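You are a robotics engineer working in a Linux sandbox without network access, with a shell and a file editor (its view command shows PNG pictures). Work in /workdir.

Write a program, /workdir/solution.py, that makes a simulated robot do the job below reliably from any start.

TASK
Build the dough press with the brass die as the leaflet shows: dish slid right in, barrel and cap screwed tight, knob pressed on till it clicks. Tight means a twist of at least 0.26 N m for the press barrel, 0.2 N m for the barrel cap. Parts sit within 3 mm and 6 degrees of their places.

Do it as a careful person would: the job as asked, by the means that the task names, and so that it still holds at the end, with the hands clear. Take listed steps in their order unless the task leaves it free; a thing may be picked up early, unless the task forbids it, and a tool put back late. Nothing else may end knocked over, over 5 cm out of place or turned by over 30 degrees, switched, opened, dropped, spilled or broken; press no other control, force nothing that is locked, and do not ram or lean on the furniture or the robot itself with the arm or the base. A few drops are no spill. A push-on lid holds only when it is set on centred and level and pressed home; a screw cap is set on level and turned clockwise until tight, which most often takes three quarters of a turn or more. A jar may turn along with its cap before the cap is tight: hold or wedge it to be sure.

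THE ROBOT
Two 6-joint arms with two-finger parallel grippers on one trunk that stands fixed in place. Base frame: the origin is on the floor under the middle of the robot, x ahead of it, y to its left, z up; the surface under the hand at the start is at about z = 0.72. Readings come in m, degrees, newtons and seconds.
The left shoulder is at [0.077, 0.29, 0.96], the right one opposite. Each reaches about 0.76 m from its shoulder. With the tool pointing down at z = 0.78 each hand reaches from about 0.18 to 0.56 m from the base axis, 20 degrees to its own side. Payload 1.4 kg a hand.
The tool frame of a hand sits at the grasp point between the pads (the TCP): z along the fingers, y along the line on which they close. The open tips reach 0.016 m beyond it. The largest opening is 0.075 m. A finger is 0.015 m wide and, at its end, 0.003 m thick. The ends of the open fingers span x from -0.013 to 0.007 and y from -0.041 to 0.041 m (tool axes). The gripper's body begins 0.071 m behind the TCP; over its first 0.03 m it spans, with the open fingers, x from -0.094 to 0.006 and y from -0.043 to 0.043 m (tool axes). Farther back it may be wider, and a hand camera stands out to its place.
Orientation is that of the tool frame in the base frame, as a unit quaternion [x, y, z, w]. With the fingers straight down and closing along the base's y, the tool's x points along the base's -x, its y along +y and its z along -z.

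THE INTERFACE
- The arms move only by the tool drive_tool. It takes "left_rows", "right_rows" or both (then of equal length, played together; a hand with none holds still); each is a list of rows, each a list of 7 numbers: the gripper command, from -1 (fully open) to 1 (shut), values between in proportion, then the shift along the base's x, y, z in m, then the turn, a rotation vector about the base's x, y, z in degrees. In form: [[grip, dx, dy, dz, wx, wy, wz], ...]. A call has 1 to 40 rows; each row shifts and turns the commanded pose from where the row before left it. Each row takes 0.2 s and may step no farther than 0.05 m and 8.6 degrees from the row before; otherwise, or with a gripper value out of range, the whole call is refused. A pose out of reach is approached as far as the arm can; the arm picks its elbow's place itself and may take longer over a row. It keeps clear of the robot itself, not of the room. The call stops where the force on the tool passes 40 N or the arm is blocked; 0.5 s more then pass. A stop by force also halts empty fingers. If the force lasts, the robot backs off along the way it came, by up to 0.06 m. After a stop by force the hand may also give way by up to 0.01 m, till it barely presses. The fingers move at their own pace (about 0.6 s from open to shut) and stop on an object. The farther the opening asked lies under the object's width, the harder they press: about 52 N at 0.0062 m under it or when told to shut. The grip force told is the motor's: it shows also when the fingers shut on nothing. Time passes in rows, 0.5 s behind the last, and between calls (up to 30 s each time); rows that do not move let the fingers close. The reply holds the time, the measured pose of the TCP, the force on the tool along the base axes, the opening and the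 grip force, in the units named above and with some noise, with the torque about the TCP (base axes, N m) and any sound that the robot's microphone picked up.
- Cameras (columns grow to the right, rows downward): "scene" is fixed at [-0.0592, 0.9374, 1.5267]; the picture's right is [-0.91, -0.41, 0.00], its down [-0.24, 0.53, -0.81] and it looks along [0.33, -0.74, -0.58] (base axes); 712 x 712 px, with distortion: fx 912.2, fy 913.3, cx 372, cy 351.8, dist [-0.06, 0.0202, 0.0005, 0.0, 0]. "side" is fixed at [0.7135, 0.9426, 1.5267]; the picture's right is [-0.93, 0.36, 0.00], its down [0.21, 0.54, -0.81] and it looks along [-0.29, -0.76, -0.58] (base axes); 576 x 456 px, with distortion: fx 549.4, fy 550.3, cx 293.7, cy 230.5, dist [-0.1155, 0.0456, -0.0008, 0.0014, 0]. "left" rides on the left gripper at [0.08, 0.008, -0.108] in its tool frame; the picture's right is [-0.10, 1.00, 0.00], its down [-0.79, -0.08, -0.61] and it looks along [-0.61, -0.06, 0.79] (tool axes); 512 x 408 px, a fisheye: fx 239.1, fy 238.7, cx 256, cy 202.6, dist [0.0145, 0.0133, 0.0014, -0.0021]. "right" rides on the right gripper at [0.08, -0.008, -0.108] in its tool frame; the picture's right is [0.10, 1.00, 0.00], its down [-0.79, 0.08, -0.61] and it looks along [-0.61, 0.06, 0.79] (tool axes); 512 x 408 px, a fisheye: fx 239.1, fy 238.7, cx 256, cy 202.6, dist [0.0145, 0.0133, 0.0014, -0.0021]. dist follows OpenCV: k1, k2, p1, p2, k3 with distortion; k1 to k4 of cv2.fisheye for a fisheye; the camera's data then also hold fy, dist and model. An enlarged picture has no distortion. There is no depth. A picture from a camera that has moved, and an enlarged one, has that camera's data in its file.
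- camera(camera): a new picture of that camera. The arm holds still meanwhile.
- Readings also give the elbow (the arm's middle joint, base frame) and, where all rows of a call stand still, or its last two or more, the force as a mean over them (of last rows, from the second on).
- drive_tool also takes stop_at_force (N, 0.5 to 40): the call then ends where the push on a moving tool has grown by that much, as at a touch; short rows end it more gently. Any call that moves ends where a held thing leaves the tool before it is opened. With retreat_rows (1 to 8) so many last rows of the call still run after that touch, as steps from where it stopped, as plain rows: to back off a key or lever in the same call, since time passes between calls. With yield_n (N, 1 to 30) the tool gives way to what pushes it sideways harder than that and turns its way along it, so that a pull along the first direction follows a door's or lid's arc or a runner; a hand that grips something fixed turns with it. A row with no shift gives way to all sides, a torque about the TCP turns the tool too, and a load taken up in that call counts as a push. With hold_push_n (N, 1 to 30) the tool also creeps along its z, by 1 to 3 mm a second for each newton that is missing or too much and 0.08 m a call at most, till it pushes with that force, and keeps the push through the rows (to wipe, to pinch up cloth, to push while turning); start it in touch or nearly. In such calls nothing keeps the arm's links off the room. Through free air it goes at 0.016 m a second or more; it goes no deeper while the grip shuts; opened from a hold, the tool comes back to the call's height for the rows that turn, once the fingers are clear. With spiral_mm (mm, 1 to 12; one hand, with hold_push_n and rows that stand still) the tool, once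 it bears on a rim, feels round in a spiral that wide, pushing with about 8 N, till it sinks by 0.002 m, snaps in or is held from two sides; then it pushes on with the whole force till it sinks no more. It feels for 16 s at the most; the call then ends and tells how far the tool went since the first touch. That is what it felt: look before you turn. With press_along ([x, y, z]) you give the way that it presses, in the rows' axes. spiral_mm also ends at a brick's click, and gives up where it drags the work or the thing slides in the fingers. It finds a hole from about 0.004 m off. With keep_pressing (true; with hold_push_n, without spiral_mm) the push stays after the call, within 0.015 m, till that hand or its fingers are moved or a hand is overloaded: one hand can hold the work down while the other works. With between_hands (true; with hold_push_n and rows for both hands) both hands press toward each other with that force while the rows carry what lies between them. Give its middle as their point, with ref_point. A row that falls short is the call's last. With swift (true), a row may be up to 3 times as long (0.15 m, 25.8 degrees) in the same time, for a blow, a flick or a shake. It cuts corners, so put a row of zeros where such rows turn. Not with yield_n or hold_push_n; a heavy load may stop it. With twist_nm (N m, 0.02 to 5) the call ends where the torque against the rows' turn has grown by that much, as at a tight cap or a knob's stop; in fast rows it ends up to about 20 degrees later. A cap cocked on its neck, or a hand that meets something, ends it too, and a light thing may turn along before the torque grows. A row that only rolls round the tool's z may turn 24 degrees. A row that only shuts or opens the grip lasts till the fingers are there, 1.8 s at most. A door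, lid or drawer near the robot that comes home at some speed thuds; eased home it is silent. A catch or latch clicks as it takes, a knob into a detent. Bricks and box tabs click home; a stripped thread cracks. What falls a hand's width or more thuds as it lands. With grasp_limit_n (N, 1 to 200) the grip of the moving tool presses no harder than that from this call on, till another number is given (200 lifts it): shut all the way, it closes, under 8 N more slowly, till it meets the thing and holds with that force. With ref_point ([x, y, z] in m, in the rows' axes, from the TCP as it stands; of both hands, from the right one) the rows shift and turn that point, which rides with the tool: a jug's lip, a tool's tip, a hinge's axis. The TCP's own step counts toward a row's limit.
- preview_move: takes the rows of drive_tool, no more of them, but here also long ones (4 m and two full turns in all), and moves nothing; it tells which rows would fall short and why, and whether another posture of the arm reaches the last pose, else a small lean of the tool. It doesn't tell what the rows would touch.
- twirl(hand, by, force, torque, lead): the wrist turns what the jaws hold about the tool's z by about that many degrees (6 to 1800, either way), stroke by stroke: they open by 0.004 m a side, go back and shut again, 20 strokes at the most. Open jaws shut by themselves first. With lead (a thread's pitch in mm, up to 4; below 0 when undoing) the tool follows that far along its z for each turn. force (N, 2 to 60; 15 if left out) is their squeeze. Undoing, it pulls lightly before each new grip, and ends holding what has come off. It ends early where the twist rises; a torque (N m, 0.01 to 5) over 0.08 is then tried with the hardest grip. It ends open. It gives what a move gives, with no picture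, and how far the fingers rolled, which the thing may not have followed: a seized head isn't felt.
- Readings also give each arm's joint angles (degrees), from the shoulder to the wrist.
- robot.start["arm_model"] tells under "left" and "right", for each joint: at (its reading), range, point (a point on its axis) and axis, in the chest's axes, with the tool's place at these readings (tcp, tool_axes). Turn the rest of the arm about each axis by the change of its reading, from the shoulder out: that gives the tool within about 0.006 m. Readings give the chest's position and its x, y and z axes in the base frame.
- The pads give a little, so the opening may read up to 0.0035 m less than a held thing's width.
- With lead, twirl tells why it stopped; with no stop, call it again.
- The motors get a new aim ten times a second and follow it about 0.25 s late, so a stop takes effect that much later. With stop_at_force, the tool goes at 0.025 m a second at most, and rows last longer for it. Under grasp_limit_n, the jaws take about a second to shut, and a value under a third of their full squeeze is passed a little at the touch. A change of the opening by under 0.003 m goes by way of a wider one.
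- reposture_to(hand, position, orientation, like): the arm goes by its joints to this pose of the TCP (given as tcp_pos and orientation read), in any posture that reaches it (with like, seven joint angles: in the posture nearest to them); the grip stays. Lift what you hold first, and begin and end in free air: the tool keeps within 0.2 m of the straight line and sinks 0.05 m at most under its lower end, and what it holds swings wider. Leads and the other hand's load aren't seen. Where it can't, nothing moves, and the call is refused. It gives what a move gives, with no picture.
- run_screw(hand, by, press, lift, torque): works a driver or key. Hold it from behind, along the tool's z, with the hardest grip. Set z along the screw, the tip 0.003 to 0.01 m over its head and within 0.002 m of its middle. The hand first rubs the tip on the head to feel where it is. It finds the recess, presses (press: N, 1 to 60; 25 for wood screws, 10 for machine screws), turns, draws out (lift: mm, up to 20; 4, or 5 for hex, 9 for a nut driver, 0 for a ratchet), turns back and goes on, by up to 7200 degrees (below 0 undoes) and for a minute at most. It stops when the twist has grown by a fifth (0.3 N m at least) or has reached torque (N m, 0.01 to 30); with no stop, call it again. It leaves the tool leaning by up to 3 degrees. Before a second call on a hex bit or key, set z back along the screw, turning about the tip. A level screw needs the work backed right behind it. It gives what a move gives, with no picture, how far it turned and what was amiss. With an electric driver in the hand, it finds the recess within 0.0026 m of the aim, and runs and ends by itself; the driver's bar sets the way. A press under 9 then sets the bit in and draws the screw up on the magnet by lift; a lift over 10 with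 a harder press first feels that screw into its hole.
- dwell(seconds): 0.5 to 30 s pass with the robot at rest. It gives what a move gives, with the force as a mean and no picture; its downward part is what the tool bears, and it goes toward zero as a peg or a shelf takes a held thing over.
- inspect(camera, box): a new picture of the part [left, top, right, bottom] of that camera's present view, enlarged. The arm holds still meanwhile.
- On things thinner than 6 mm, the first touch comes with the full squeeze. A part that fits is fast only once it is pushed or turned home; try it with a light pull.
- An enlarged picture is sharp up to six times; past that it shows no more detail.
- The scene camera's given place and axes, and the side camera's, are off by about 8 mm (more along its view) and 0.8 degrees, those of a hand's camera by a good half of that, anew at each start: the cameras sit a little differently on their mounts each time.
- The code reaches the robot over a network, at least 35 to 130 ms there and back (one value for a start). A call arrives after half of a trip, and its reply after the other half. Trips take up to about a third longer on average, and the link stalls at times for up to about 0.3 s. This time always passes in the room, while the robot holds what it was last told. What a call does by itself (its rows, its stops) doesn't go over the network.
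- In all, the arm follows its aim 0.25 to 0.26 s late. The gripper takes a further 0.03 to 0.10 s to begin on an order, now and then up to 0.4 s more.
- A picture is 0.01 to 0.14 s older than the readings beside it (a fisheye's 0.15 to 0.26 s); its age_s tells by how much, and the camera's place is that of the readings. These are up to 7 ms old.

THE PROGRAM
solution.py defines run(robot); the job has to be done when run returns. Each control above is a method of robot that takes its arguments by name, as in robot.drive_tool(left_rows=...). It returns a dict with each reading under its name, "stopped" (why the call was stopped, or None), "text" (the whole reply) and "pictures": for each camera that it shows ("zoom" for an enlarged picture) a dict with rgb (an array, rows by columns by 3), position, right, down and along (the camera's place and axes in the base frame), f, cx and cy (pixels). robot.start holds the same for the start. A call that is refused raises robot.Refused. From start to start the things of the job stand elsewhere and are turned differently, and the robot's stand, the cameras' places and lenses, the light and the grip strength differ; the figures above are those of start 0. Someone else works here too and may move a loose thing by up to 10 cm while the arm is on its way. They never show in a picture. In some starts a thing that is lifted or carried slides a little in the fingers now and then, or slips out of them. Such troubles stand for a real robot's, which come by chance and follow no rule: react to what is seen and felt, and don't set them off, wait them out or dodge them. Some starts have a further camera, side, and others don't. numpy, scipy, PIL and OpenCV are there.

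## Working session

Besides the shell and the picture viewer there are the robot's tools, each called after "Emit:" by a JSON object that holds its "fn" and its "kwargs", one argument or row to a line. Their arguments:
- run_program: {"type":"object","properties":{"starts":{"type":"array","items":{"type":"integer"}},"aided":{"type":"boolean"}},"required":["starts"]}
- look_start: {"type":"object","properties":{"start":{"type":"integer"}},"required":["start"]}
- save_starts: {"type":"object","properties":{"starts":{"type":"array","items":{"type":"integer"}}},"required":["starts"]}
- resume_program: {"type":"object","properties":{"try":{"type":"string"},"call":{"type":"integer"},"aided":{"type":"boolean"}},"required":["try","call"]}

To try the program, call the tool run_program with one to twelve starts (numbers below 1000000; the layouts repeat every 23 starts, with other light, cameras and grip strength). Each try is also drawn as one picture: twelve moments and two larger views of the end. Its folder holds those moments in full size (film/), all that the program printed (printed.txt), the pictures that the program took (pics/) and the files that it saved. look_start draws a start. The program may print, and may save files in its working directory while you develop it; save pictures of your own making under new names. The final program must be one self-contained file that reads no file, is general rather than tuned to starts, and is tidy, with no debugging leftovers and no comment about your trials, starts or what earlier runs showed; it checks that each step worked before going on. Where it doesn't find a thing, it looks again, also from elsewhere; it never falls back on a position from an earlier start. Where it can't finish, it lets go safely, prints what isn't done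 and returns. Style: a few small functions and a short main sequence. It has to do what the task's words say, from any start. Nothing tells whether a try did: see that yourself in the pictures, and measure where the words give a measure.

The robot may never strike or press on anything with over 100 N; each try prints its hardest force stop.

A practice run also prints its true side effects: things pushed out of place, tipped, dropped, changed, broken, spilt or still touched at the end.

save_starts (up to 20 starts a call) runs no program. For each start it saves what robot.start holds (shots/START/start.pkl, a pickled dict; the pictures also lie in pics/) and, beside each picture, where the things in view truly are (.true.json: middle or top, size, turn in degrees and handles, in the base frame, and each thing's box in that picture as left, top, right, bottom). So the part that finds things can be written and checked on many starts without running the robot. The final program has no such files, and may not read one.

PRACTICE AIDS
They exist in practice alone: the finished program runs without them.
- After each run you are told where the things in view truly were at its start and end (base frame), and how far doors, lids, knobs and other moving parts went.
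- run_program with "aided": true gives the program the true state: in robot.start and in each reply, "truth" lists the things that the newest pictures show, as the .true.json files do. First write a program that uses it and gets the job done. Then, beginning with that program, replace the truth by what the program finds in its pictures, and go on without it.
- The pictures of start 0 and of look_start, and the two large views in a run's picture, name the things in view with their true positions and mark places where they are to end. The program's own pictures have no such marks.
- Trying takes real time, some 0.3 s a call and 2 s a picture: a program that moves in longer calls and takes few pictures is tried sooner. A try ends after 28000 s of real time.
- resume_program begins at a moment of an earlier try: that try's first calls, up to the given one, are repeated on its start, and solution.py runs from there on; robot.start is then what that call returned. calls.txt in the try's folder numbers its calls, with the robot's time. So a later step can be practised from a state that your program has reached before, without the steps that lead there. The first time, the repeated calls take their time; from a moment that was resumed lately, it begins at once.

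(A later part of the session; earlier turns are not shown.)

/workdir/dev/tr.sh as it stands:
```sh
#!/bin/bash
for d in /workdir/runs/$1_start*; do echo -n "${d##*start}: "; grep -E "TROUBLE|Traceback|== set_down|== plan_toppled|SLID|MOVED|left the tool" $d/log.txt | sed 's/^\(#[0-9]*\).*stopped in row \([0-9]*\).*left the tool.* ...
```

Emit:
{"fn": "run_program", "kwargs": {
  "starts": [223,224,225,226,227,228,230,231,232,233,234,244],
  "aided": false
}}

```text
start 223: the program ran to its end; ended at 1109 s after 636 calls; force stops 0; side effects: none; picture: runs/032_start223/film.png
truly, at the start (base frame, m): press stand middle [0.495, -0.001, 0.762], turned -94.0 degrees; catch dish middle [0.464, -0.284, 0.729], turned 26.0 degrees; stick die middle [0.433, 0.115, 0.726], turned 91.0 degrees; press gasket middle [0.417, 0.188, 0.734], turned -94.0 degrees; press plunger middle [0.529, -0.129, 0.787], turned -83.0 degrees; press barrel middle [0.547, 0.127, 0.774], turned -27.0 degrees; barrel cap middle [0.445, -0.162, 0.728], turned -5.0 degrees; palm knob middle [0.531, 0.254, 0.732], turned -54.0 degrees; gasket rest middle [0.417, 0.188, 0.726], turned -94.0 degrees; noodle die middle [0.44, 0.295, 0.726], turned -90.0 degrees; blue tray left inner wall middle [0.52, -0.438, 0.721], turned to 0.0 degrees (shut 90.0, open 0.0); blue tray left front ear middle [0.431, -0.491, 0.721], turned to 0.0 degrees (shut 90.0, open 0.0); blue tray left wall top middle [0.52, -0.465, 0.721], turned to 0.0 degrees (shut 90.0, open 0.0); blue tray left outer wall middle [0.52, -0.493, 0.721], turned to 0.0 degrees (shut 90.0, open 0.0)
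truly, at the end (base frame, m): press stand middle [0.495, -0.001, 0.762], turned -95.0 degrees; catch dish middle [0.481, -0.001, 0.741], turned 86.0 degrees; stick die middle [0.5, -0.001, 0.808], turned 63.0 degrees; press gasket middle [0.5, -0.001, 0.807], turned -122.0 degrees; press plunger middle [0.499, -0.001, 0.881], turned -65.0 degrees; press barrel middle [0.5, -0.001, 0.85], turned -53.0 degrees; barrel cap middle [0.5, -0.001, 0.902], turned 9.0 degrees; palm knob middle [0.499, -0.001, 0.951], turned -94.0 degrees; noodle die middle [0.44, 0.295, 0.726], turned -90.0 degrees; blue tray left front ear middle [0.431, -0.491, 0.721], turned to 0.0 degrees (shut 90.0, open 0.0); gasket rest middle [0.417, 0.188, 0.726], turned -94.0 degrees; blue tray left inner wall middle [0.52, -0.438, 0.721], turned to 0.0 degrees (shut 90.0, open 0.0); blue tray left wall top middle [0.52, -0.465, 0.721], turned to 0.0 degrees (shut 90.0, open 0.0); blue tray left outer wall middle [0.52, -0.493, 0.721], turned to 0.0 degrees (shut 90.0, open 0.0); blue tray front wall middle [0.429, -0.62, 0.721], turned to 0.0 degrees (shut 90.0, open 0.0); blue tray middle [0.52, -0.62, 0.721], turned -90.0 degrees
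truly, parts that move: blue tray left inner wall turns from 90 (shut) to 0 (open) degrees: 0 at the start, 0 to 0 on the way, 0 at the end; blue tray left front ear turns from 90 (shut) to 0 (open) degrees: 0 at the start, 0 to 0 on the way, 0 at the end; blue tray left wall top turns from 90 (shut) to 0 (open) degrees: 0 at the start, 0 to 0 on the way, 0 at the end; blue tray left outer wall turns from 90 (shut) to 0 (open) degrees: 0 at the start, 0 to 0 on the way, 0 at the end; blue tray front wall turns from 90 (shut) to 0 (open) degrees: 0 at the start, 0 to 0 on the way, 0 at the end; blue tray left back ear turns from 90 (shut) to 0 (open) degrees: 0 at the start, 0 to 0 on the way, 0 at the end

start 224: the program ran to its end; ended at 443 s after 294 calls; force stops 0; side effects: none; picture: runs/032_start224/film.png
truly, at the start (base frame, m): press stand middle [0.376, -0.011, 0.762], turned 103.0 degrees; catch dish middle [0.339, -0.331, 0.729], turned -162.0 degrees; stick die middle [0.281, 0.127, 0.726], turned -177.0 degrees; press gasket middle [0.323, 0.219, 0.734], turned -92.0 degrees; press plunger middle [0.38, -0.179, 0.787], turned 80.0 degrees; press barrel middle [0.387, 0.119, 0.774], turned -84.0 degrees; barrel cap middle [0.299, -0.2, 0.728], turned -166.0 degrees; palm knob middle [0.414, 0.248, 0.732], turned -9.0 degrees; gasket rest middle [0.323, 0.219, 0.726], turned -92.0 degrees; noodle die middle [0.29, 0.295, 0.726], turned -90.0 degrees; leaflet middle [0.597, -0.051, 0.853], turned -87.0 degrees; egg middle [0.657, -0.153, 1.076], turned 17.0 degrees; side plate middle [0.665, -0.15, 1.06], turned 90.0 degrees; trivet middle [0.68, 0.22, 1.059], turned 90.0 degrees; blue tray left inner wall middle [0.37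, -0.438, 0.721], turned to 0.0 degrees (shut 90.0, open 0.0); blue tray left wall top middle [0.37, -0.465, 0.721], turned to 0.0 degrees (shut 90.0, open 0.0)
truly, at the end (base frame, m): press stand middle [0.375, -0.012, 0.762], turned 101.0 degrees; catch dish middle [0.401, 0.0, 0.745], turned -94.0 degrees; stick die middle [0.281, 0.127, 0.726], turned -177.0 degrees; press gasket middle [0.323, 0.219, 0.734], turned -92.0 degrees; press plunger middle [0.38, -0.179, 0.787], turned 80.0 degrees; press barrel middle [0.387, 0.119, 0.774], turned -84.0 degrees; barrel cap middle [0.299, -0.2, 0.728], turned -166.0 degrees; palm knob middle [0.414, 0.248, 0.732], turned -9.0 degrees; leaflet middle [0.597, -0.051, 0.853], turned -87.0 degrees; noodle die middle [0.29, 0.295, 0.726], turned -90.0 degrees; side plate middle [0.665, -0.15, 1.06], turned 90.0 degrees; gasket rest middle [0.323, 0.219, 0.726], turned -92.0 degrees; egg middle [0.657, -0.153, 1.076], turned 17.0 degrees; trivet middle [0.68, 0.22, 1.059], turned 90.0 degrees; blue tray left inner wall middle [0.37, -0.438, 0.721], turned to 0.0 degrees (shut 90.0, open 0.0)
truly, parts that move: blue tray left inner wall turns from 90 (shut) to 0 (open) degrees: 0 at the start, 0 to 0 on the way, 0 at the end; blue tray left wall top turns from 90 (shut) to 0 (open) degrees: 0 at the start, 0 to 0 on the way, 0 at the end; blue tray left front ear turns from 90 (shut) to 0 (open) degrees: 0 at the start, 0 to 0 on the way, 0 at the end; blue tray left outer wall turns from 90 (shut) to 0 (open) degrees: 0 at the start, 0 to 0 on the way, 0 at the end; blue tray left back ear turns from 90 (shut) to 0 (open) degrees: 0 at the start, 0 to 0 on the way, 0 at the end; blue tray front wall turns from 90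 (shut) to 0 (open) degrees: 0 at the start, 0 to 0 on the way, 0 at the end
Stopped: the dish is not where it was. Not fitted: dish, die, gasket, barrel, plunger, cap, knob.

start 225: the program ran to its end; ended at 876 s after 512 calls; force stops 0; side effects: none; picture: runs/032_start225/film.png
truly, at the start (base frame, m): press stand middle [0.344, 0.07, 0.762], turned -83.0 degrees; catch dish middle [0.336, -0.256, 0.729], turned 12.0 degrees; stick die middle [0.361, 0.195, 0.726], turned -5.0 degrees; press gasket middle [0.344, 0.265, 0.734], turned -97.0 degrees; press plunger middle [0.383, -0.046, 0.787], turned -124.0 degrees; press barrel middle [0.45, 0.216, 0.774], turned -19.0 degrees; barrel cap middle [0.283, -0.089, 0.728], turned 158.0 degrees; palm knob middle [0.494, 0.32, 0.732], turned -116.0 degrees; gasket rest middle [0.344, 0.265, 0.726], turned -97.0 degrees; noodle die middle [0.29, 0.345, 0.726], turned -90.0 degrees; leaflet middle [0.62, 0.001, 0.853], turned -93.0 degrees; trivet middle [0.68, 0.27, 1.059], turned 90.0 degrees; egg middle [0.657, -0.103, 1.076], turned 17.0 degrees; side plate middle [0.665, -0.1, 1.06], turned 90.0 degrees; blue tray left inner wall middle [0.37, -0.388, 0.721], turned to 0.0 degrees (shut 90.0, open 0.0); blue tray left wall top middle [0.37, -0.415, 0.721], turned to 0.0 degrees (shut 90.0, open 0.0)
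truly, at the end (base frame, m): press stand middle [0.344, 0.07, 0.762], turned -83.0 degrees; catch dish middle [0.331, 0.069, 0.741], turned 97.0 degrees; stick die middle [0.349, 0.071, 0.808], turned -54.0 degrees; press gasket middle [0.349, 0.071, 0.807], turned -128.0 degrees; press plunger middle [0.349, 0.07, 0.881], turned -116.0 degrees; press barrel middle [0.349, 0.071, 0.85], turned -56.0 degrees; barrel cap middle [0.349, 0.071, 0.902], turned 153.0 degrees; palm knob middle [0.349, 0.07, 0.951], turned -158.0 degrees; noodle die middle [0.29, 0.345, 0.726], turned -90.0 degrees; blue tray left front ear middle [0.281, -0.441, 0.721], turned to 0.0 degrees (shut 90.0, open 0.0); blue tray left inner wall middle [0.37, -0.388, 0.721], turned to 0.0 degrees (shut 90.0, open 0.0); blue tray left wall top middle [0.37, -0.415, 0.721], turned to 0.0 degrees (shut 90.0, open 0.0); blue tray left outer wall middle [0.37, -0.443, 0.721], turned to 0.0 degrees (shut 90.0, open 0.0); gasket rest middle [0.344, 0.265, 0.726], turned -97.0 degrees; blue tray left back ear middle [0.459, -0.441, 0.721], turned to 0.0 degrees (shut 90.0, open 0.0); blue tray front wall middle [0.279, -0.57, 0.721], turned to 0.0 degrees (shut 90.0, open 0.0)
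truly, parts that move: blue tray left inner wall turns from 90 (shut) to 0 (open) degrees: 0 at the start, 0 to 0 on the way, 0 at the end; blue tray left wall top turns from 90 (shut) to 0 (open) degrees: 0 at the start, 0 to 0 on the way, 0 at the end; blue tray left front ear turns from 90 (shut) to 0 (open) degrees: 0 at the start, 0 to 0 on the way, 0 at the end; blue tray left outer wall turns from 90 (shut) to 0 (open) degrees: 0 at the start, 0 to 0 on the way, 0 at the end; blue tray left back ear turns from 90 (shut) to 0 (open) degrees: 0 at the start, 0 to 0 on the way, 0 at the end; blue tray front wall turns from 90 (shut) to 0 (open) degrees: 0 at the start, 0 to 0 on the way, 0 at the end; blue tray back wall turns from 90 (shut) to 0 (open) degrees: 0 at the start, 0 to 0 on the way, 0 at the end

start 226: the program ran to its end; ended at 910 s after 513 calls; force stops 0; side effects: none; picture: runs/032_start226/film.png
truly, at the start (base frame, m): press stand middle [0.478, -0.017, 0.762], turned -88.0 degrees; catch dish middle [0.576, -0.314, 0.729], turned -151.0 degrees; stick die middle [0.52, 0.205, 0.726], turned -102.0 degrees; press gasket middle [0.422, 0.18, 0.734], turned -92.0 degrees; press plunger middle [0.538, -0.164, 0.787], turned 100.0 degrees; press barrel middle [0.586, 0.121, 0.774], turned -150.0 degrees; barrel cap middle [0.452, -0.162, 0.728], turned 10.0 degrees; palm knob middle [0.576, 0.314, 0.732], turned 15.0 degrees; noodle die middle [0.44, 0.295, 0.726], turned -90.0 degrees; gasket rest middle [0.422, 0.18, 0.726], turned -92.0 degrees
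truly, at the end (base frame, m): press stand middle [0.478, -0.016, 0.762], turned -89.0 degrees; catch dish middle [0.465, -0.016, 0.741], turned -88.0 degrees; stick die middle [0.483, -0.017, 0.808], turned -108.0 degrees; press gasket middle [0.483, -0.016, 0.807], turned -121.0 degrees; press plunger middle [0.484, -0.016, 0.881], turned 118.0 degrees; press barrel middle [0.483, -0.016, 0.85], turned -179.0 degrees; barrel cap middle [0.483, -0.016, 0.902], turned 22.0 degrees; palm knob middle [0.484, -0.016, 0.951], turned -24.0 degrees; blue tray left front ear middle [0.431, -0.491, 0.721], turned to 0.0 degrees (shut 90.0, open 0.0); noodle die middle [0.44, 0.295, 0.726], turned -90.0 degrees; blue tray left inner wall middle [0.52, -0.438, 0.721], turned to 0.0 degrees (shut 90.0, open 0.0); blue tray left wall top middle [0.52, -0.465, 0.721], turned to 0.0 degrees (shut 90.0, open 0.0); gasket rest middle [0.422, 0.18, 0.726], turned -92.0 degrees; blue tray left outer wall middle [0.52, -0.493, 0.721], turned to 0.0 degrees (shut 90.0, open 0.0); blue tray front wall middle [0.429, -0.62, 0.721], turned to 0.0 degrees (shut 90.0, open 0.0); blue tray middle [0.52, -0.62, 0.721], turned -90.0 degrees
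truly, parts that move: blue tray left front ear turns from 90 (shut) to 0 (open) degrees: 0 at the start, 0 to 0 on the way, 0 at the end; blue tray left inner wall turns from 90 (shut) to 0 (open) degrees: 0 at the start, 0 to 0 on the way, 0 at the end; blue tray left wall top turns from 90 (shut) to 0 (open) degrees: 0 at the start, 0 to 0 on the way, 0 at the end; blue tray left outer wall turns from 90 (shut) to 0 (open) degrees: 0 at the start, 0 to 0 on the way, 0 at the end; blue tray front wall turns from 90 (shut) to 0 (open) degrees: 0 at the start, 0 to 0 on the way, 0 at the end; blue tray left back ear turns from 90 (shut) to 0 (open) degrees: 0 at the start, 0 to 0 on the way, 0 at the end

start 227: the program ran to its end; ended at 928 s after 552 calls; force stops 0; side effects: none; picture: runs/032_start227/film.png
truly, at the start (base frame, m): press stand middle [0.416, -0.017, 0.762], turned -72.0 degrees; catch dish middle [0.358, -0.335, 0.729], turned 26.0 degrees; stick die middle [0.432, 0.128, 0.726], turned -108.0 degrees; press gasket middle [0.334, 0.156, 0.734], turned -104.0 degrees; press plunger middle [0.447, -0.21, 0.787], turned 8.0 degrees; press barrel middle [0.515, 0.125, 0.774], turned -121.0 degrees; barrel cap middle [0.337, -0.18, 0.728], turned 69.0 degrees; palm knob middle [0.515, 0.232, 0.732], turned 110.0 degrees; gasket rest middle [0.334, 0.156, 0.726], turned -104.0 degrees; noodle die middle [0.34, 0.245, 0.726], turned -90.0 degrees; leaflet middle [0.639, -0.168, 0.853], turned -93.0 degrees; blue tray left inner wall middle [0.42, -0.488, 0.721], turned to 0.0 degrees (shut 90.0, open 0.0); egg middle [0.707, -0.203, 1.076], turned 17.0 degrees; side plate middle [0.715, -0.2, 1.06], turned 90.0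 degrees; blue tray left wall top middle [0.42, -0.515, 0.721], turned to 0.0 degrees (shut 90.0, open 0.0); blue tray left front ear middle [0.331, -0.541, 0.721], turned to 0.0 degrees (shut 90.0, open 0.0)
truly, at the end (base frame, m): press stand middle [0.416, -0.017, 0.762], turned -72.0 degrees; catch dish middle [0.403, -0.022, 0.741], turned 109.0 degrees; stick die middle [0.421, -0.016, 0.808], turned -145.0 degrees; press gasket middle [0.421, -0.016, 0.807], turned -128.0 degrees; press plunger middle [0.421, -0.015, 0.881], turned 33.0 degrees; press barrel middle [0.421, -0.016, 0.85], turned -153.0 degrees; barrel cap middle [0.421, -0.016, 0.902], turned 82.0 degrees; palm knob middle [0.421, -0.015, 0.951], turned 76.0 degrees; noodle die middle [0.34, 0.245, 0.726], turned -90.0 degrees; blue tray left front ear middle [0.331, -0.541, 0.721], turned to 0.0 degrees (shut 90.0, open 0.0); blue tray left inner wall middle [0.42, -0.488, 0.721], turned to 0.0 degrees (shut 90.0, open 0.0); blue tray left wall top middle [0.42, -0.515, 0.721], turned to 0.0 degrees (shut 90.0, open 0.0); blue tray left outer wall middle [0.42, -0.543, 0.721], turned to 0.0 degrees (shut 90.0, open 0.0); gasket rest middle [0.334, 0.156, 0.726], turned -104.0 degrees; blue tray left back ear middle [0.509, -0.541, 0.721], turned to 0.0 degrees (shut 90.0, open 0.0); blue tray front wall middle [0.329, -0.67, 0.721], turned to 0.0 degrees (shut 90.0, open 0.0)
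truly, parts that move: blue tray left inner wall turns from 90 (shut) to 0 (open) degrees: 0 at the start, 0 to 0 on the way, 0 at the end; blue tray left wall top turns from 90 (shut) to 0 (open) degrees: 0 at the start, 0 to 0 on the way, 0 at the end; blue tray left front ear turns from 90 (shut) to 0 (open) degrees: 0 at the start, 0 to 0 on the way, 0 at the end; blue tray left outer wall turns from 90 (shut) to 0 (open) degrees: 0 at the start, 0 to 0 on the way, 0 at the end; blue tray left back ear turns from 90 (shut) to 0 (open) degrees: 0 at the start, 0 to 0 on the way, 0 at the end; blue tray front wall turns from 90 (shut) to 0 (open) degrees: 0 at the start, 0 to 0 on the way, 0 at the end

start 228: the program ran to its end; ended at 1063 s after 591 calls; force stops 0; side effects: none; picture: runs/032_start228/film.png
truly, at the start (base frame, m): press stand middle [0.472, 0.022, 0.762], turned -90.0 degrees; catch dish middle [0.426, -0.283, 0.729], turned -41.0 degrees; stick die middle [0.423, 0.139, 0.726], turned 28.0 degrees; press gasket middle [0.465, 0.281, 0.734], turned -64.0 degrees; press plunger middle [0.515, -0.117, 0.787], turned 94.0 degrees; press barrel middle [0.533, 0.17, 0.774], turned 170.0 degrees; barrel cap middle [0.4, -0.113, 0.728], turned 66.0 degrees; palm knob middle [0.607, 0.245, 0.732], turned 7.0 degrees; noodle die middle [0.39, 0.295, 0.726], turned -90.0 degrees; blue tray left inner wall middle [0.47, -0.438, 0.721], turned to 0.0 degrees (shut 90.0, open 0.0); gasket rest middle [0.465, 0.281, 0.726], turned -64.0 degrees; blue tray left wall top middle [0.47, -0.465, 0.721], turned to 0.0 degrees (shut 90.0, open 0.0); blue tray left front ear middle [0.381, -0.491, 0.721], turned to 0.0 degrees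 (shut 90.0, open 0.0); leaflet middle [0.688, -0.02, 0.853], turned -91.0 degrees; blue tray left outer wall middle [0.47, -0.493, 0.721], turned to 0.0 degrees (shut 90.0, open 0.0); egg middle [0.757, -0.153, 1.076], turned 17.0 degrees
truly, at the end (base frame, m): press stand middle [0.472, 0.022, 0.762], turned -90.0 degrees; catch dish middle [0.459, 0.022, 0.741], turned 90.0 degrees; stick die middle [0.478, 0.022, 0.808], turned 39.0 degrees; press gasket middle [0.477, 0.022, 0.807], turned -116.0 degrees; press plunger middle [0.478, 0.023, 0.881], turned 110.0 degrees; press barrel middle [0.477, 0.022, 0.85], turned 141.0 degrees; barrel cap middle [0.477, 0.022, 0.902], turned 66.0 degrees; palm knob middle [0.478, 0.023, 0.951], turned -20.0 degrees; noodle die middle [0.39, 0.295, 0.726], turned -90.0 degrees; blue tray left front ear middle [0.381, -0.491, 0.721], turned to 0.0 degrees (shut 90.0, open 0.0); gasket rest middle [0.465, 0.28, 0.726], turned -64.0 degrees; blue tray left inner wall middle [0.47, -0.438, 0.721], turned to 0.0 degrees (shut 90.0, open 0.0); blue tray left wall top middle [0.47, -0.465, 0.721], turned to 0.0 degrees (shut 90.0, open 0.0); blue tray left outer wall middle [0.47, -0.493, 0.721], turned to 0.0 degrees (shut 90.0, open 0.0); blue tray front wall middle [0.379, -0.62, 0.721], turned to 0.0 degrees (shut 90.0, open 0.0); blue tray left back ear middle [0.559, -0.491, 0.721], turned to 0.0 degrees (shut 90.0, open 0.0)
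truly, parts that move: blue tray left inner wall turns from 90 (shut) to 0 (open) degrees: 0 at the start, 0 to 0 on the way, 0 at the end; blue tray left wall top turns from 90 (shut) to 0 (open) degrees: 0 at the start, 0 to 0 on the way, 0 at the end; blue tray left front ear turns from 90 (shut) to 0 (open) degrees: 0 at the start, 0 to 0 on the way, 0 at the end; blue tray left outer wall turns from 90 (shut) to 0 (open) degrees: 0 at the start, 0 to 0 on the way, 0 at the end; blue tray front wall turns from 90 (shut) to 0 (open) degrees: 0 at the start, 0 to 0 on the way, 0 at the end; blue tray left back ear turns from 90 (shut) to 0 (open) degrees: 0 at the start, 0 to 0 on the way, 0 at the end

start 230: the program ran to its end; ended at 874 s after 510 calls; force stops 0; side effects: none; picture: runs/032_start230/film.png
truly, at the start (base frame, m): press stand middle [0.41, 0.062, 0.762], turned -89.0 degrees; catch dish middle [0.378, -0.179, 0.729], turned -71.0 degrees; stick die middle [0.332, 0.186, 0.726], turned -84.0 degrees; press gasket middle [0.314, 0.278, 0.734], turned -88.0 degrees; press plunger middle [0.485, -0.315, 0.787], turned 14.0 degrees; press barrel middle [0.429, 0.187, 0.774], turned 23.0 degrees; barrel cap middle [0.339, -0.072, 0.728], turned 1.0 degrees; palm knob middle [0.447, 0.324, 0.732], turned 130.0 degrees; blue tray left inner wall middle [0.42, -0.388, 0.721], turned to 0.0 degrees (shut 90.0, open 0.0); gasket rest middle [0.314, 0.278, 0.726], turned -88.0 degrees; blue tray left wall top middle [0.42, -0.415, 0.721], turned to 0.0 degrees (shut 90.0, open 0.0); blue tray left front ear middle [0.331, -0.441, 0.721], turned to 0.0 degrees (shut 90.0, open 0.0); blue tray left outer wall middle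 [0.42, -0.443, 0.721], turned to 0.0 degrees (shut 90.0, open 0.0); leaflet middle [0.659, 0.001, 0.853], turned -99.0 degrees; egg middle [0.707, -0.103, 1.076], turned 17.0 degrees; side plate middle [0.715, -0.1, 1.06], turned 90.0 degrees
truly, at the end (base frame, m): press stand middle [0.41, 0.062, 0.762], turned -89.0 degrees; catch dish middle [0.396, 0.062, 0.741], turned -88.0 degrees; stick die middle [0.415, 0.062, 0.808], turned -115.0 degrees; press gasket middle [0.414, 0.063, 0.807], turned -137.0 degrees; press plunger middle [0.415, 0.063, 0.881], turned 62.0 degrees; press barrel middle [0.415, 0.063, 0.85], turned -5.0 degrees; barrel cap middle [0.415, 0.063, 0.902], turned 19.0 degrees; palm knob middle [0.415, 0.063, 0.951], turned 93.0 degrees; noodle die middle [0.34, 0.345, 0.726], turned -90.0 degrees; blue tray left front ear middle [0.331, -0.441, 0.721], turned to 0.0 degrees (shut 90.0, open 0.0); gasket rest middle [0.314, 0.278, 0.726], turned -88.0 degrees; blue tray left inner wall middle [0.42, -0.388, 0.721], turned to 0.0 degrees (shut 90.0, open 0.0); blue tray left wall top middle [0.42, -0.415, 0.721], turned to 0.0 degrees (shut 90.0, open 0.0); blue tray left outer wall middle [0.42, -0.443, 0.721], turned to 0.0 degrees (shut 90.0, open 0.0); blue tray front wall middle [0.329, -0.57, 0.721], turned to 0.0 degrees (shut 90.0, open 0.0); blue tray middle [0.42, -0.57, 0.721], turned -90.0 degrees
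truly, parts that move: blue tray left inner wall turns from 90 (shut) to 0 (open) degrees: 0 at the start, 0 to 0 on the way, 0 at the end; blue tray left wall top turns from 90 (shut) to 0 (open) degrees: 0 at the start, 0 to 0 on the way, 0 at the end; blue tray left front ear turns from 90 (shut) to 0 (open) degrees: 0 at the start, 0 to 0 on the way, 0 at the end; blue tray left outer wall turns from 90 (shut) to 0 (open) degrees: 0 at the start, 0 to 0 on the way, 0 at the end; blue tray front wall turns from 90 (shut) to 0 (open) degrees: 0 at the start, 0 to 0 on the way, 0 at the end; blue tray left back ear turns from 90 (shut) to 0 (open) degrees: 0 at the start, 0 to 0 on the way, 0 at the end; blue tray back wall turns from 90 (shut) to 0 (open) degrees: 0 at the start, 0 to 0 on the way, 0 at the end

start 231: the program ran to its end; ended at 995 s after 564 calls; force stops 0; side effects: none; picture: runs/032_start231/film.png
truly, at the start (base frame, m): press stand middle [0.489, 0.026, 0.762], turned 85.0 degrees; catch dish middle [0.495, -0.3, 0.729], turned -77.0 degrees; stick die middle [0.432, 0.138, 0.726], turned -20.0 degrees; press gasket middle [0.508, 0.229, 0.734], turned -96.0 degrees; press plunger middle [0.42, -0.09, 0.787], turned -95.0 degrees; press barrel middle [0.527, 0.142, 0.774], turned -97.0 degrees; barrel cap middle [0.445, -0.176, 0.728], turned -77.0 degrees; palm knob middle [0.687, 0.228, 0.732], turned 150.0 degrees; noodle die middle [0.44, 0.295, 0.726], turned -90.0 degrees; blue tray left inner wall middle [0.52, -0.438, 0.721], turned to 0.0 degrees (shut 90.0, open 0.0); blue tray left front ear middle [0.431, -0.491, 0.721], turned to 0.0 degrees (shut 90.0, open 0.0); blue tray left wall top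 middle [0.52, -0.465, 0.721], turned to 0.0 degrees (shut 90.0, open 0.0); blue tray left outer wall middle [0.52, -0.493, 0.721], turned to 0.0 degrees (shut 90.0, open 0.0); gasket rest middle [0.508, 0.229, 0.726], turned -96.0 degrees; leaflet middle [0.755, -0.087, 0.853], turned -78.0 degrees
truly, at the end (base frame, m): press stand middle [0.489, 0.025, 0.762], turned 84.0 degrees; catch dish middle [0.503, 0.024, 0.741], turned -97.0 degrees; stick die middle [0.484, 0.026, 0.808], turned -51.0 degrees; press gasket middle [0.484, 0.026, 0.807], turned -111.0 degrees; press plunger middle [0.484, 0.026, 0.881], turned -80.0 degrees; press barrel middle [0.484, 0.026, 0.85], turned -122.0 degrees; barrel cap middle [0.484, 0.026, 0.902], turned -58.0 degrees; palm knob middle [0.484, 0.026, 0.951], turned 133.0 degrees; blue tray left front ear middle [0.431, -0.491, 0.721], turned to 0.0 degrees (shut 90.0, open 0.0); noodle die middle [0.44, 0.295, 0.726], turned -90.0 degrees; blue tray left inner wall middle [0.52, -0.438, 0.721], turned to 0.0 degrees (shut 90.0, open 0.0); blue tray left wall top middle [0.52, -0.465, 0.721], turned to 0.0 degrees (shut 90.0, open 0.0); blue tray left outer wall middle [0.52, -0.493, 0.721], turned to 0.0 degrees (shut 90.0, open 0.0); blue tray front wall middle [0.429, -0.62, 0.721], turned to 0.0 degrees (shut 90.0, open 0.0); gasket rest middle [0.508, 0.229, 0.726], turned -96.0 degrees; blue tray middle [0.52, -0.62, 0.721], turned -90.0 degrees
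truly, parts that move: blue tray left inner wall turns from 90 (shut) to 0 (open) degrees: 0 at the start, 0 to 0 on the way, 0 at the end; blue tray left front ear turns from 90 (shut) to 0 (open) degrees: 0 at the start, 0 to 0 on the way, 0 at the end; blue tray left wall top turns from 90 (shut) to 0 (open) degrees: 0 at the start, 0 to 0 on the way, 0 at the end; blue tray left outer wall turns from 90 (shut) to 0 (open) degrees: 0 at the start, 0 to 0 on the way, 0 at the end; blue tray front wall turns from 90 (shut) to 0 (open) degrees: 0 at the start, 0 to 0 on the way, 0 at the end; blue tray left back ear turns from 90 (shut) to 0 (open) degrees: 0 at the start, 0 to 0 on the way, 0 at the end; blue tray back wall turns from 90 (shut) to 0 (open) degrees: 0 at the start, 0 to 0 on the way, 0 at the end

start 232: the program ran to its end; ended at 989 s after 559 calls; force stops 0; side effects: none; picture: runs/032_start232/film.png
truly, at the start (base frame, m): press stand middle [0.421, 0.004, 0.762], turned -103.0 degrees; catch dish middle [0.415, -0.295, 0.729], turned -90.0 degrees; stick die middle [0.366, 0.129, 0.726], turned -14.0 degrees; press gasket middle [0.352, 0.224, 0.734], turned -79.0 degrees; press plunger middle [0.425, -0.168, 0.787], turned -36.0 degrees; press barrel middle [0.447, 0.144, 0.774], turned -151.0 degrees; barrel cap middle [0.33, -0.192, 0.728], turned 126.0 degrees; palm knob middle [0.493, 0.277, 0.732], turned -153.0 degrees; gasket rest middle [0.352, 0.224, 0.726], turned -79.0 degrees; noodle die middle [0.34, 0.295, 0.726], turned -90.0 degrees; leaflet middle [0.625, -0.079, 0.853], turned -90.0 degrees; blue tray left inner wall middle [0.42, -0.438, 0.721], turned to 0.0 degrees (shut 90.0, open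 0.0); blue tray left wall top middle [0.42, -0.465, 0.721], turned to 0.0 degrees (shut 90.0, open 0.0); blue tray left front ear middle [0.331, -0.491, 0.721], turned to 0.0 degrees (shut 90.0, open 0.0); blue tray left outer wall middle [0.42, -0.493, 0.721], turned to 0.0 degrees (shut 90.0, open 0.0); egg middle [0.707, -0.153, 1.076], turned 17.0 degrees
truly, at the end (base frame, m): press stand middle [0.421, 0.004, 0.762], turned -103.0 degrees; catch dish middle [0.408, 0.007, 0.741], turned 77.0 degrees; stick die middle [0.426, 0.004, 0.808], turned -64.0 degrees; press gasket middle [0.426, 0.003, 0.807], turned -125.0 degrees; press plunger middle [0.425, 0.003, 0.881], turned -17.0 degrees; press barrel middle [0.426, 0.003, 0.85], turned -177.0 degrees; barrel cap middle [0.426, 0.003, 0.902], turned 139.0 degrees; palm knob middle [0.425, 0.003, 0.951], turned 170.0 degrees; noodle die middle [0.34, 0.295, 0.726], turned -90.0 degrees; blue tray left front ear middle [0.331, -0.491, 0.721], turned to 0.0 degrees (shut 90.0, open 0.0); blue tray left inner wall middle [0.42, -0.438, 0.721], turned to 0.0 degrees (shut 90.0, open 0.0); blue tray left wall top middle [0.42, -0.465, 0.721], turned to 0.0 degrees (shut 90.0, open 0.0); gasket rest middle [0.352, 0.224, 0.726], turned -79.0 degrees; blue tray left outer wall middle [0.42, -0.493, 0.721], turned to 0.0 degrees (shut 90.0, open 0.0); blue tray front wall middle [0.329, -0.62, 0.721], turned to 0.0 degrees (shut 90.0, open 0.0); blue tray left back ear middle [0.509, -0.491, 0.721], turned to 0.0 degrees (shut 90.0, open 0.0)
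truly, parts that move: blue tray left inner wall turns from 90 (shut) to 0 (open) degrees: 0 at the start, 0 to 0 on the way, 0 at the end; blue tray left wall top turns from 90 (shut) to 0 (open) degrees: 0 at the start, 0 to 0 on the way, 0 at the end; blue tray left front ear turns from 90 (shut) to 0 (open) degrees: 0 at the start, 0 to 0 on the way, 0 at the end; blue tray left outer wall turns from 90 (shut) to 0 (open) degrees: 0 at the start, 0 to 0 on the way, 0 at the end; blue tray front wall turns from 90 (shut) to 0 (open) degrees: 0 at the start, 0 to 0 on the way, 0 at the end; blue tray left back ear turns from 90 (shut) to 0 (open) degrees: 0 at the start, 0 to 0 on the way, 0 at the end

start 233: the program ran to its end; ended at 982 s after 562 calls; force stops 0; side effects: none; picture: runs/032_start233/film.png
truly, at the start (base frame, m): press stand middle [0.457, 0.019, 0.762], turned 4.0 degrees; catch dish middle [0.376, -0.319, 0.729], turned -55.0 degrees; stick die middle [0.325, 0.117, 0.726], turned 149.0 degrees; press gasket middle [0.327, 0.21, 0.734], turned -56.0 degrees; press plunger middle [0.338, 0.024, 0.787], turned 117.0 degrees; press barrel middle [0.491, 0.171, 0.774], turned 72.0 degrees; barrel cap middle [0.395, -0.127, 0.728], turned 7.0 degrees; palm knob middle [0.448, 0.277, 0.732], turned 71.0 degrees; gasket rest middle [0.327, 0.21, 0.726], turned -56.0 degrees; noodle die middle [0.34, 0.295, 0.726], turned -90.0 degrees; leaflet middle [0.671, -0.06, 0.853], turned -84.0 degrees; blue tray left inner wall middle [0.42, -0.438, 0.721], turned to 0.0 degrees (shut 90.0, open 0.0); egg middle [0.707, -0.152, 1.076], turned 17.0 degrees; side plate middle [0.715, -0.15, 1.06], turned 90.0 degrees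; blue tray left wall top middle [0.42, -0.465, 0.721], turned to 0.0 degrees (shut 90.0, open 0.0); blue tray left front ear middle [0.331, -0.491, 0.721], turned to 0.0 degrees (shut 90.0, open 0.0)
truly, at the end (base frame, m): press stand middle [0.457, 0.019, 0.762], turned 4.0 degrees; catch dish middle [0.457, 0.006, 0.741], turned 4.0 degrees; stick die middle [0.457, 0.025, 0.808], turned 134.0 degrees; press gasket middle [0.457, 0.024, 0.807], turned -112.0 degrees; press plunger middle [0.458, 0.024, 0.881], turned 127.0 degrees; press barrel middle [0.457, 0.024, 0.85], turned 43.0 degrees; barrel cap middle [0.457, 0.024, 0.902], turned 16.0 degrees; palm knob middle [0.458, 0.024, 0.951], turned 41.0 degrees; blue tray left front ear middle [0.331, -0.491, 0.721], turned to 0.0 degrees (shut 90.0, open 0.0); noodle die middle [0.34, 0.295, 0.726], turned -90.0 degrees; blue tray left inner wall middle [0.42, -0.438, 0.721], turned to 0.0 degrees (shut 90.0, open 0.0); blue tray left wall top middle [0.42, -0.465, 0.721], turned to 0.0 degrees (shut 90.0, open 0.0); blue tray left outer wall middle [0.42, -0.492, 0.721], turned to 0.0 degrees (shut 90.0, open 0.0); gasket rest middle [0.327, 0.21, 0.726], turned -56.0 degrees; blue tray front wall middle [0.33, -0.62, 0.721], turned to 0.0 degrees (shut 90.0, open 0.0); blue tray left back ear middle [0.51, -0.491, 0.721], turned to 0.0 degrees (shut 90.0, open 0.0)
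truly, parts that move: blue tray left inner wall turns from 90 (shut) to 0 (open) degrees: 0 at the start, 0 to 0 on the way, 0 at the end; blue tray left wall top turns from 90 (shut) to 0 (open) degrees: 0 at the start, 0 to 0 on the way, 0 at the end; blue tray left front ear turns from 90 (shut) to 0 (open) degrees: 0 at the start, 0 to 0 on the way, 0 at the end; blue tray left outer wall turns from 90 (shut) to 0 (open) degrees: 0 at the start, 0 to 0 on the way, 0 at the end; blue tray front wall turns from 90 (shut) to 0 (open) degrees: 0 at the start, 0 to 0 on the way, 0 at the end; blue tray left back ear turns from 90 (shut) to 0 (open) degrees: 0 at the start, 0 to 0 on the way, 0 at the end

start 234: the program ran to its end; ended at 1011 s after 565 calls; force stops 0; side effects: none; picture: runs/032_start234/film.png
truly, at the start (base frame, m): press stand middle [0.56, -0.03, 0.762], turned -90.0 degrees; catch dish middle [0.578, -0.276, 0.729], turned 124.0 degrees; stick die middle [0.475, 0.088, 0.726], turned -36.0 degrees; press gasket middle [0.564, 0.192, 0.734], turned -84.0 degrees; press plunger middle [0.465, -0.36, 0.787], turned -109.0 degrees; press barrel middle [0.633, 0.093, 0.774], turned -59.0 degrees; barrel cap middle [0.469, -0.158, 0.728], turned -71.0 degrees; palm knob middle [0.556, 0.289, 0.732], turned -92.0 degrees; noodle die middle [0.49, 0.245, 0.726], turned -90.0 degrees; gasket rest middle [0.564, 0.192, 0.726], turned -84.0 degrees; blue tray left inner wall middle [0.57, -0.488, 0.721], turned to 0.0 degrees (shut 90.0, open 0.0); blue tray left front ear middle [0.481, -0.541, 0.721], turned to 0.0 degrees (shut 90.0, open 0.0)
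truly, at the end (base frame, m): press stand middle [0.56, -0.03, 0.762], turned -90.0 degrees; catch dish middle [0.547, -0.029, 0.741], turned 90.0 degrees; stick die middle [0.566, -0.03, 0.808], turned -42.0 degrees; press gasket middle [0.565, -0.03, 0.807], turned -124.0 degrees; press plunger middle [0.565, -0.03, 0.881], turned -73.0 degrees; press barrel middle [0.565, -0.03, 0.85], turned -84.0 degrees; barrel cap middle [0.565, -0.03, 0.902], turned -62.0 degrees; palm knob middle [0.565, -0.03, 0.951], turned -124.0 degrees; noodle die middle [0.49, 0.245, 0.726], turned -90.0 degrees; blue tray left front ear middle [0.481, -0.541, 0.721], turned to 0.0 degrees (shut 90.0, open 0.0); blue tray left inner wall middle [0.57, -0.488, 0.721], turned to 0.0 degrees (shut 90.0, open 0.0); blue tray left wall top middle [0.57, -0.515, 0.721], turned to 0.0 degrees (shut 90.0, open 0.0); gasket rest middle [0.564, 0.192, 0.726], turned -84.0 degrees; blue tray left outer wall middle [0.57, -0.543, 0.721], turned to 0.0 degrees (shut 90.0, open 0.0); blue tray front wall middle [0.479, -0.67, 0.721], turned to 0.0 degrees (shut 90.0, open 0.0)
truly, parts that move: blue tray left inner wall turns from 90 (shut) to 0 (open) degrees: 0 at the start, 0 to 0 on the way, 0 at the end; blue tray left front ear turns from 90 (shut) to 0 (open) degrees: 0 at the start, 0 to 0 on the way, 0 at the end; blue tray left wall top turns from 90 (shut) to 0 (open) degrees: 0 at the start, 0 to 0 on the way, 0 at the end; blue tray left outer wall turns from 90 (shut) to 0 (open) degrees: 0 at the start, 0 to 0 on the way, 0 at the end; blue tray front wall turns from 90 (shut) to 0 (open) degrees: 0 at the start, 0 to 0 on the way, 0 at the end; blue tray left back ear turns from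 90 (shut) to 0 (open) degrees: 0 at the start, 0 to 0 on the way, 0 at the end

start 244: the program ran to its end; ended at 983 s after 575 calls; force stops 0; side effects: none; picture: runs/032_start244/film.png
truly, at the start (base frame, m): press stand middle [0.522, 0.0, 0.762], turned -82.0 degrees; catch dish middle [0.478, -0.321, 0.729], turned -71.0 degrees; stick die middle [0.445, 0.148, 0.726], turned 126.0 degrees; press gasket middle [0.511, 0.252, 0.734], turned -92.0 degrees; press plunger middle [0.533, -0.13, 0.787], turned 85.0 degrees; press barrel middle [0.579, 0.124, 0.774], turned -9.0 degrees; barrel cap middle [0.41, -0.167, 0.728], turned 73.0 degrees; palm knob middle [0.58, 0.238, 0.732], turned -176.0 degrees; noodle die middle [0.44, 0.295, 0.726], turned -90.0 degrees; gasket rest middle [0.511, 0.252, 0.726], turned -92.0 degrees; blue tray left inner wall middle [0.52, -0.438, 0.721], turned to 0.0 degrees (shut 90.0, open 0.0); blue tray left front ear middle [0.431, -0.491, 0.721], turned to 0.0 degrees (shut 90.0, open 0.0); blue tray left wall top middle [0.52, -0.465, 0.721], turned to 0.0 degrees (shut 90.0, open 0.0); blue tray left outer wall middle [0.52, -0.493, 0.721], turned to 0.0 degrees (shut 90.0, open 0.0)
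truly, at the end (base frame, m): press stand middle [0.521, 0.001, 0.762], turned -82.0 degrees; catch dish middle [0.508, 0.0, 0.741], turned 98.0 degrees; stick die middle [0.526, 0.001, 0.808], turned 113.0 degrees; press gasket middle [0.526, 0.001, 0.807], turned -119.0 degrees; press plunger middle [0.526, 0.002, 0.881], turned 98.0 degrees; press barrel middle [0.526, 0.001, 0.85], turned -36.0 degrees; barrel cap middle [0.526, 0.001, 0.902], turned 83.0 degrees; palm knob middle [0.526, 0.002, 0.951], turned 159.0 degrees; blue tray left front ear middle [0.431, -0.491, 0.721], turned to 0.0 degrees (shut 90.0, open 0.0); noodle die middle [0.44, 0.295, 0.726], turned -90.0 degrees; blue tray left inner wall middle [0.52, -0.438, 0.721], turned to 0.0 degrees (shut 90.0, open 0.0); blue tray left wall top middle [0.52, -0.465, 0.721], turned to 0.0 degrees (shut 90.0, open 0.0); blue tray left outer wall middle [0.52, -0.493, 0.721], turned to 0.0 degrees (shut 90.0, open 0.0); gasket rest middle [0.511, 0.252, 0.726], turned -92.0 degrees; blue tray front wall middle [0.429, -0.62, 0.721], turned to 0.0 degrees (shut 90.0, open 0.0); blue tray middle [0.52, -0.62, 0.721], turned -90.0 degrees
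truly, parts that move: blue tray left inner wall turns from 90 (shut) to 0 (open) degrees: 0 at the start, 0 to 0 on the way, 0 at the end; blue tray left front ear turns from 90 (shut) to 0 (open) degrees: 0 at the start, 0 to 0 on the way, 0 at the end; blue tray left wall top turns from 90 (shut) to 0 (open) degrees: 0 at the start, 0 to 0 on the way, 0 at the end; blue tray left outer wall turns from 90 (shut) to 0 (open) degrees: 0 at the start, 0 to 0 on the way, 0 at the end; blue tray front wall turns from 90 (shut) to 0 (open) degrees: 0 at the start, 0 to 0 on the way, 0 at the end; blue tray left back ear turns from 90 (shut) to 0 (open) degrees: 0 at the start, 0 to 0 on the way, 0 at the end; blue tray back wall turns from 90 (shut) to 0 (open) degrees: 0 at the start, 0 to 0 on the way, 0 at the end
```

```bash
cd /workdir; bash dev/tr.sh 032 500 | grep -v '^$'; python3 dev/sq.py 032_start224 "plan_dish" 44 | cut -c1-420
```

```text
223: T:dish gone;SLID dish [-8 1 -57 0 25 -0.];T:dish does not sit in the fingers as it should;set_down;T:dish has been moved;SLID plunger [4 -0 7 0 -1 -0.];T:knob notbetween;T:knob does not sit in the fingers as it should;set_down;
224: 2 T:dish does not lie in its place;2 T:dish notbetween;4 T:dish gone;
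225: 
226: 
227: T:dish gone;
228: T:dish gone;SLID dish [3 0 -3 -1 -0 0.];T:die does not lie in its place;#430 SLIPOUT row 7;T:cap notbetween;
230: 
231: T:dish gone;T:dish does not lie in its place;
232: #65 SLIPOUT row 8;T:dish notbetween;#84 SLIPOUT row 7;T:dish notbetween;SLID cap [3 0 6 -0 -1 0.];
233: SLID dish [2 -0 -4 1 -1 0.];SLID die [1 0 4 -0 0 0.];
234: 
244: 
== plan_dish; cost dish 9.7; -> ('right', array([-36., -28., 28]), 'lean 15', (-0.08, -0.01, 0.02))
== take dish <34 dish .82 m[-1.7 -1.1 -1.1]> <35 dish .77 m[-0.7 1.1 -1.7]>
== slide_dish (-0.08, -0.01, 0.02); cost goal 9.2 <36 dish .72 m[0.2 .4 2.5]> <36 press .93 m[-2.2 1.1 .1]> <37 dish .61 m[1.3 -0.3 -5.8]> <38 dish .80 m[1.3 -0.4 1.2]> <38 press .82 m[-0.1 -0.2 1.3]>; L3.1; L-3.2; L-1.9; L26.9; L8.2; L-0.1; L8.5; L9.6
== over_seat dish <39 dish .88 m[3.8 -2 1.8]> <39 press .75 m[-1 -1.6 -0.1]>; -> inf
TROUBLE the dish does not lie in its place
== clear_hands
== over_seat dish <40 dish .71 m[5.1 -0.2 -0.6]> <40 press .68 m[0.8 .3 -0.7]>; -> inf
== plan_dish; cost dish 8.2; -> ('right', array([-36., -39., 28]), 'lean 25', (-0.08, -0.01, 0.02))
== take dish <41 dish .85 m[2.2 -2 0]> <42 dish .84 m[-0.3 -0.1 1.1]>
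== slide_dish (-0.08, -0.01, 0.02) <43 dish .75 m[0.3 -0.2 0]> <43 press .89 m[1.3 -1.3 -0.3]> <44 dish .65 m[-0.4 -0.5 1.9]> <44 press .95 m[-1.3 1.9 .8]>; L3.3; L-4.9; L-1.6; L32.2; L0.4; L-0.2; L1.7
== over_seat dish <45 dish .80 m[4 -1.5 1.1]> <45 press .72 m[-0.4 -0.6 -0.1]>; -> inf
TROUBLE the dish does not lie in its place
== clear_hands
== over_seat dish <46 dish .76 m[2.8 -0.8 1.4]> <46 press .70 m[0.2 -0.4 .5]>; -> 3.2
== plan_dish; cost dish 8.2; -> ('right', array([-36., -41., 28]), 'lean 20', (-0.08, -0.01, 0.02))
== take dish <47 dish .86 m[4.9 -1.2 -2.4]> <48 dish .88 m[-2.4 .5 -1.3]>
TROUBLE the dish is not between the fingers
== clear_hands
== over_seat dish <49 dish .77 m[2.7 -1 1]> <49 press .67 m[1.3 0 -1.1]>; -> 3.1
== plan_dish; cost dish 8.3; -> ('right', array([-36., -39., 28]), 'lean 25', (-0.08, -0.01, 0.02))
== take dish <50 dish .92 m[1.5 .6 -0.4]> <51 dish .90 m[-0.5 .3 .2]>
TROUBLE the dish is not between the fingers
== clear_hands
== over_seat dish <52 dish .60 m[-3.5 -1.4 -1.5]> <52 dish .58 m[-2 -1.1 -2]> <52 dish .58 m[-2.4 -1 -1.8]> <52 press .65 m[-0.4 .6 .3]>; -> inf
== plan_dish; cost dish 8.6; -> ('right', array([-36., -41., 28]), 'lean 20', (-0.08, -0.01, 0.02))
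== take dish <53 dish .59 m[-0.2 1.7 .9]> <54 dish .00 m[0.2 -1.2 -1.1]>
TROUBLE the dish is not where it was
== clear_hands
== over_seat dish <55 dish .59 m[-3.7 -1.9 -1.9]> <55 dish .45 m[-1.7 -1.9 -0.5]> <55 dish .61 m[-1.5 -1.4 -2.2]> <55 press .67 m[-0.7 -0.1 .5]>; -> inf
== plan_dish; cost dish 8.6; -> ('right', array([-36., -41., 28]), 'lean 20', (-0.08, -0.01, 0.02))
== take dish <56 dish .00 m[1.4 -2.4 -0.8]>
TROUBLE the dish is not where it was
== clear_hands
== over_seat dish <57 dish .51 m[1.5 -2.6 6.1]> <57 dish .44 m[0.8 -0.8 -2.9]> <57 dish .59 m[-1.3 -1.6 -2]> <57 press .65 m[0.6 0 -0.6]>; -> inf
== plan_dish; cost dish 8.5; -> ('right', array([-36., -41., 28]), 'lean 20', (-0.08, -0.01, 0.02))
== take dish <58 dish .00 m[1.4 -2.2 -1.1]>
TROUBLE the dish is not where it was
== clear_hands
== over_seat dish <59 dish .56 m[-0.9 -1.5 -0.7]> <59 dish .62 m[0.3 -0.8 -3.6]> <59 dish .60 m[-1.3 -1.2 -2]> <59 press .70 m[-0.7 0 .7]>; -> inf
== plan_dish; cost dish 8.5; -> ('right', array([-36., -41., 28]), 'lean 20', (-0.08, -0.01, 0.02))
== take dish <60 dish .60 m[0.3 1.6 -0.1]> <61 dish .00 m[1 .9 -0.2]>
TROUBLE the dish is not where it was
== clear_hands
END calls 294 cpu 66
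```

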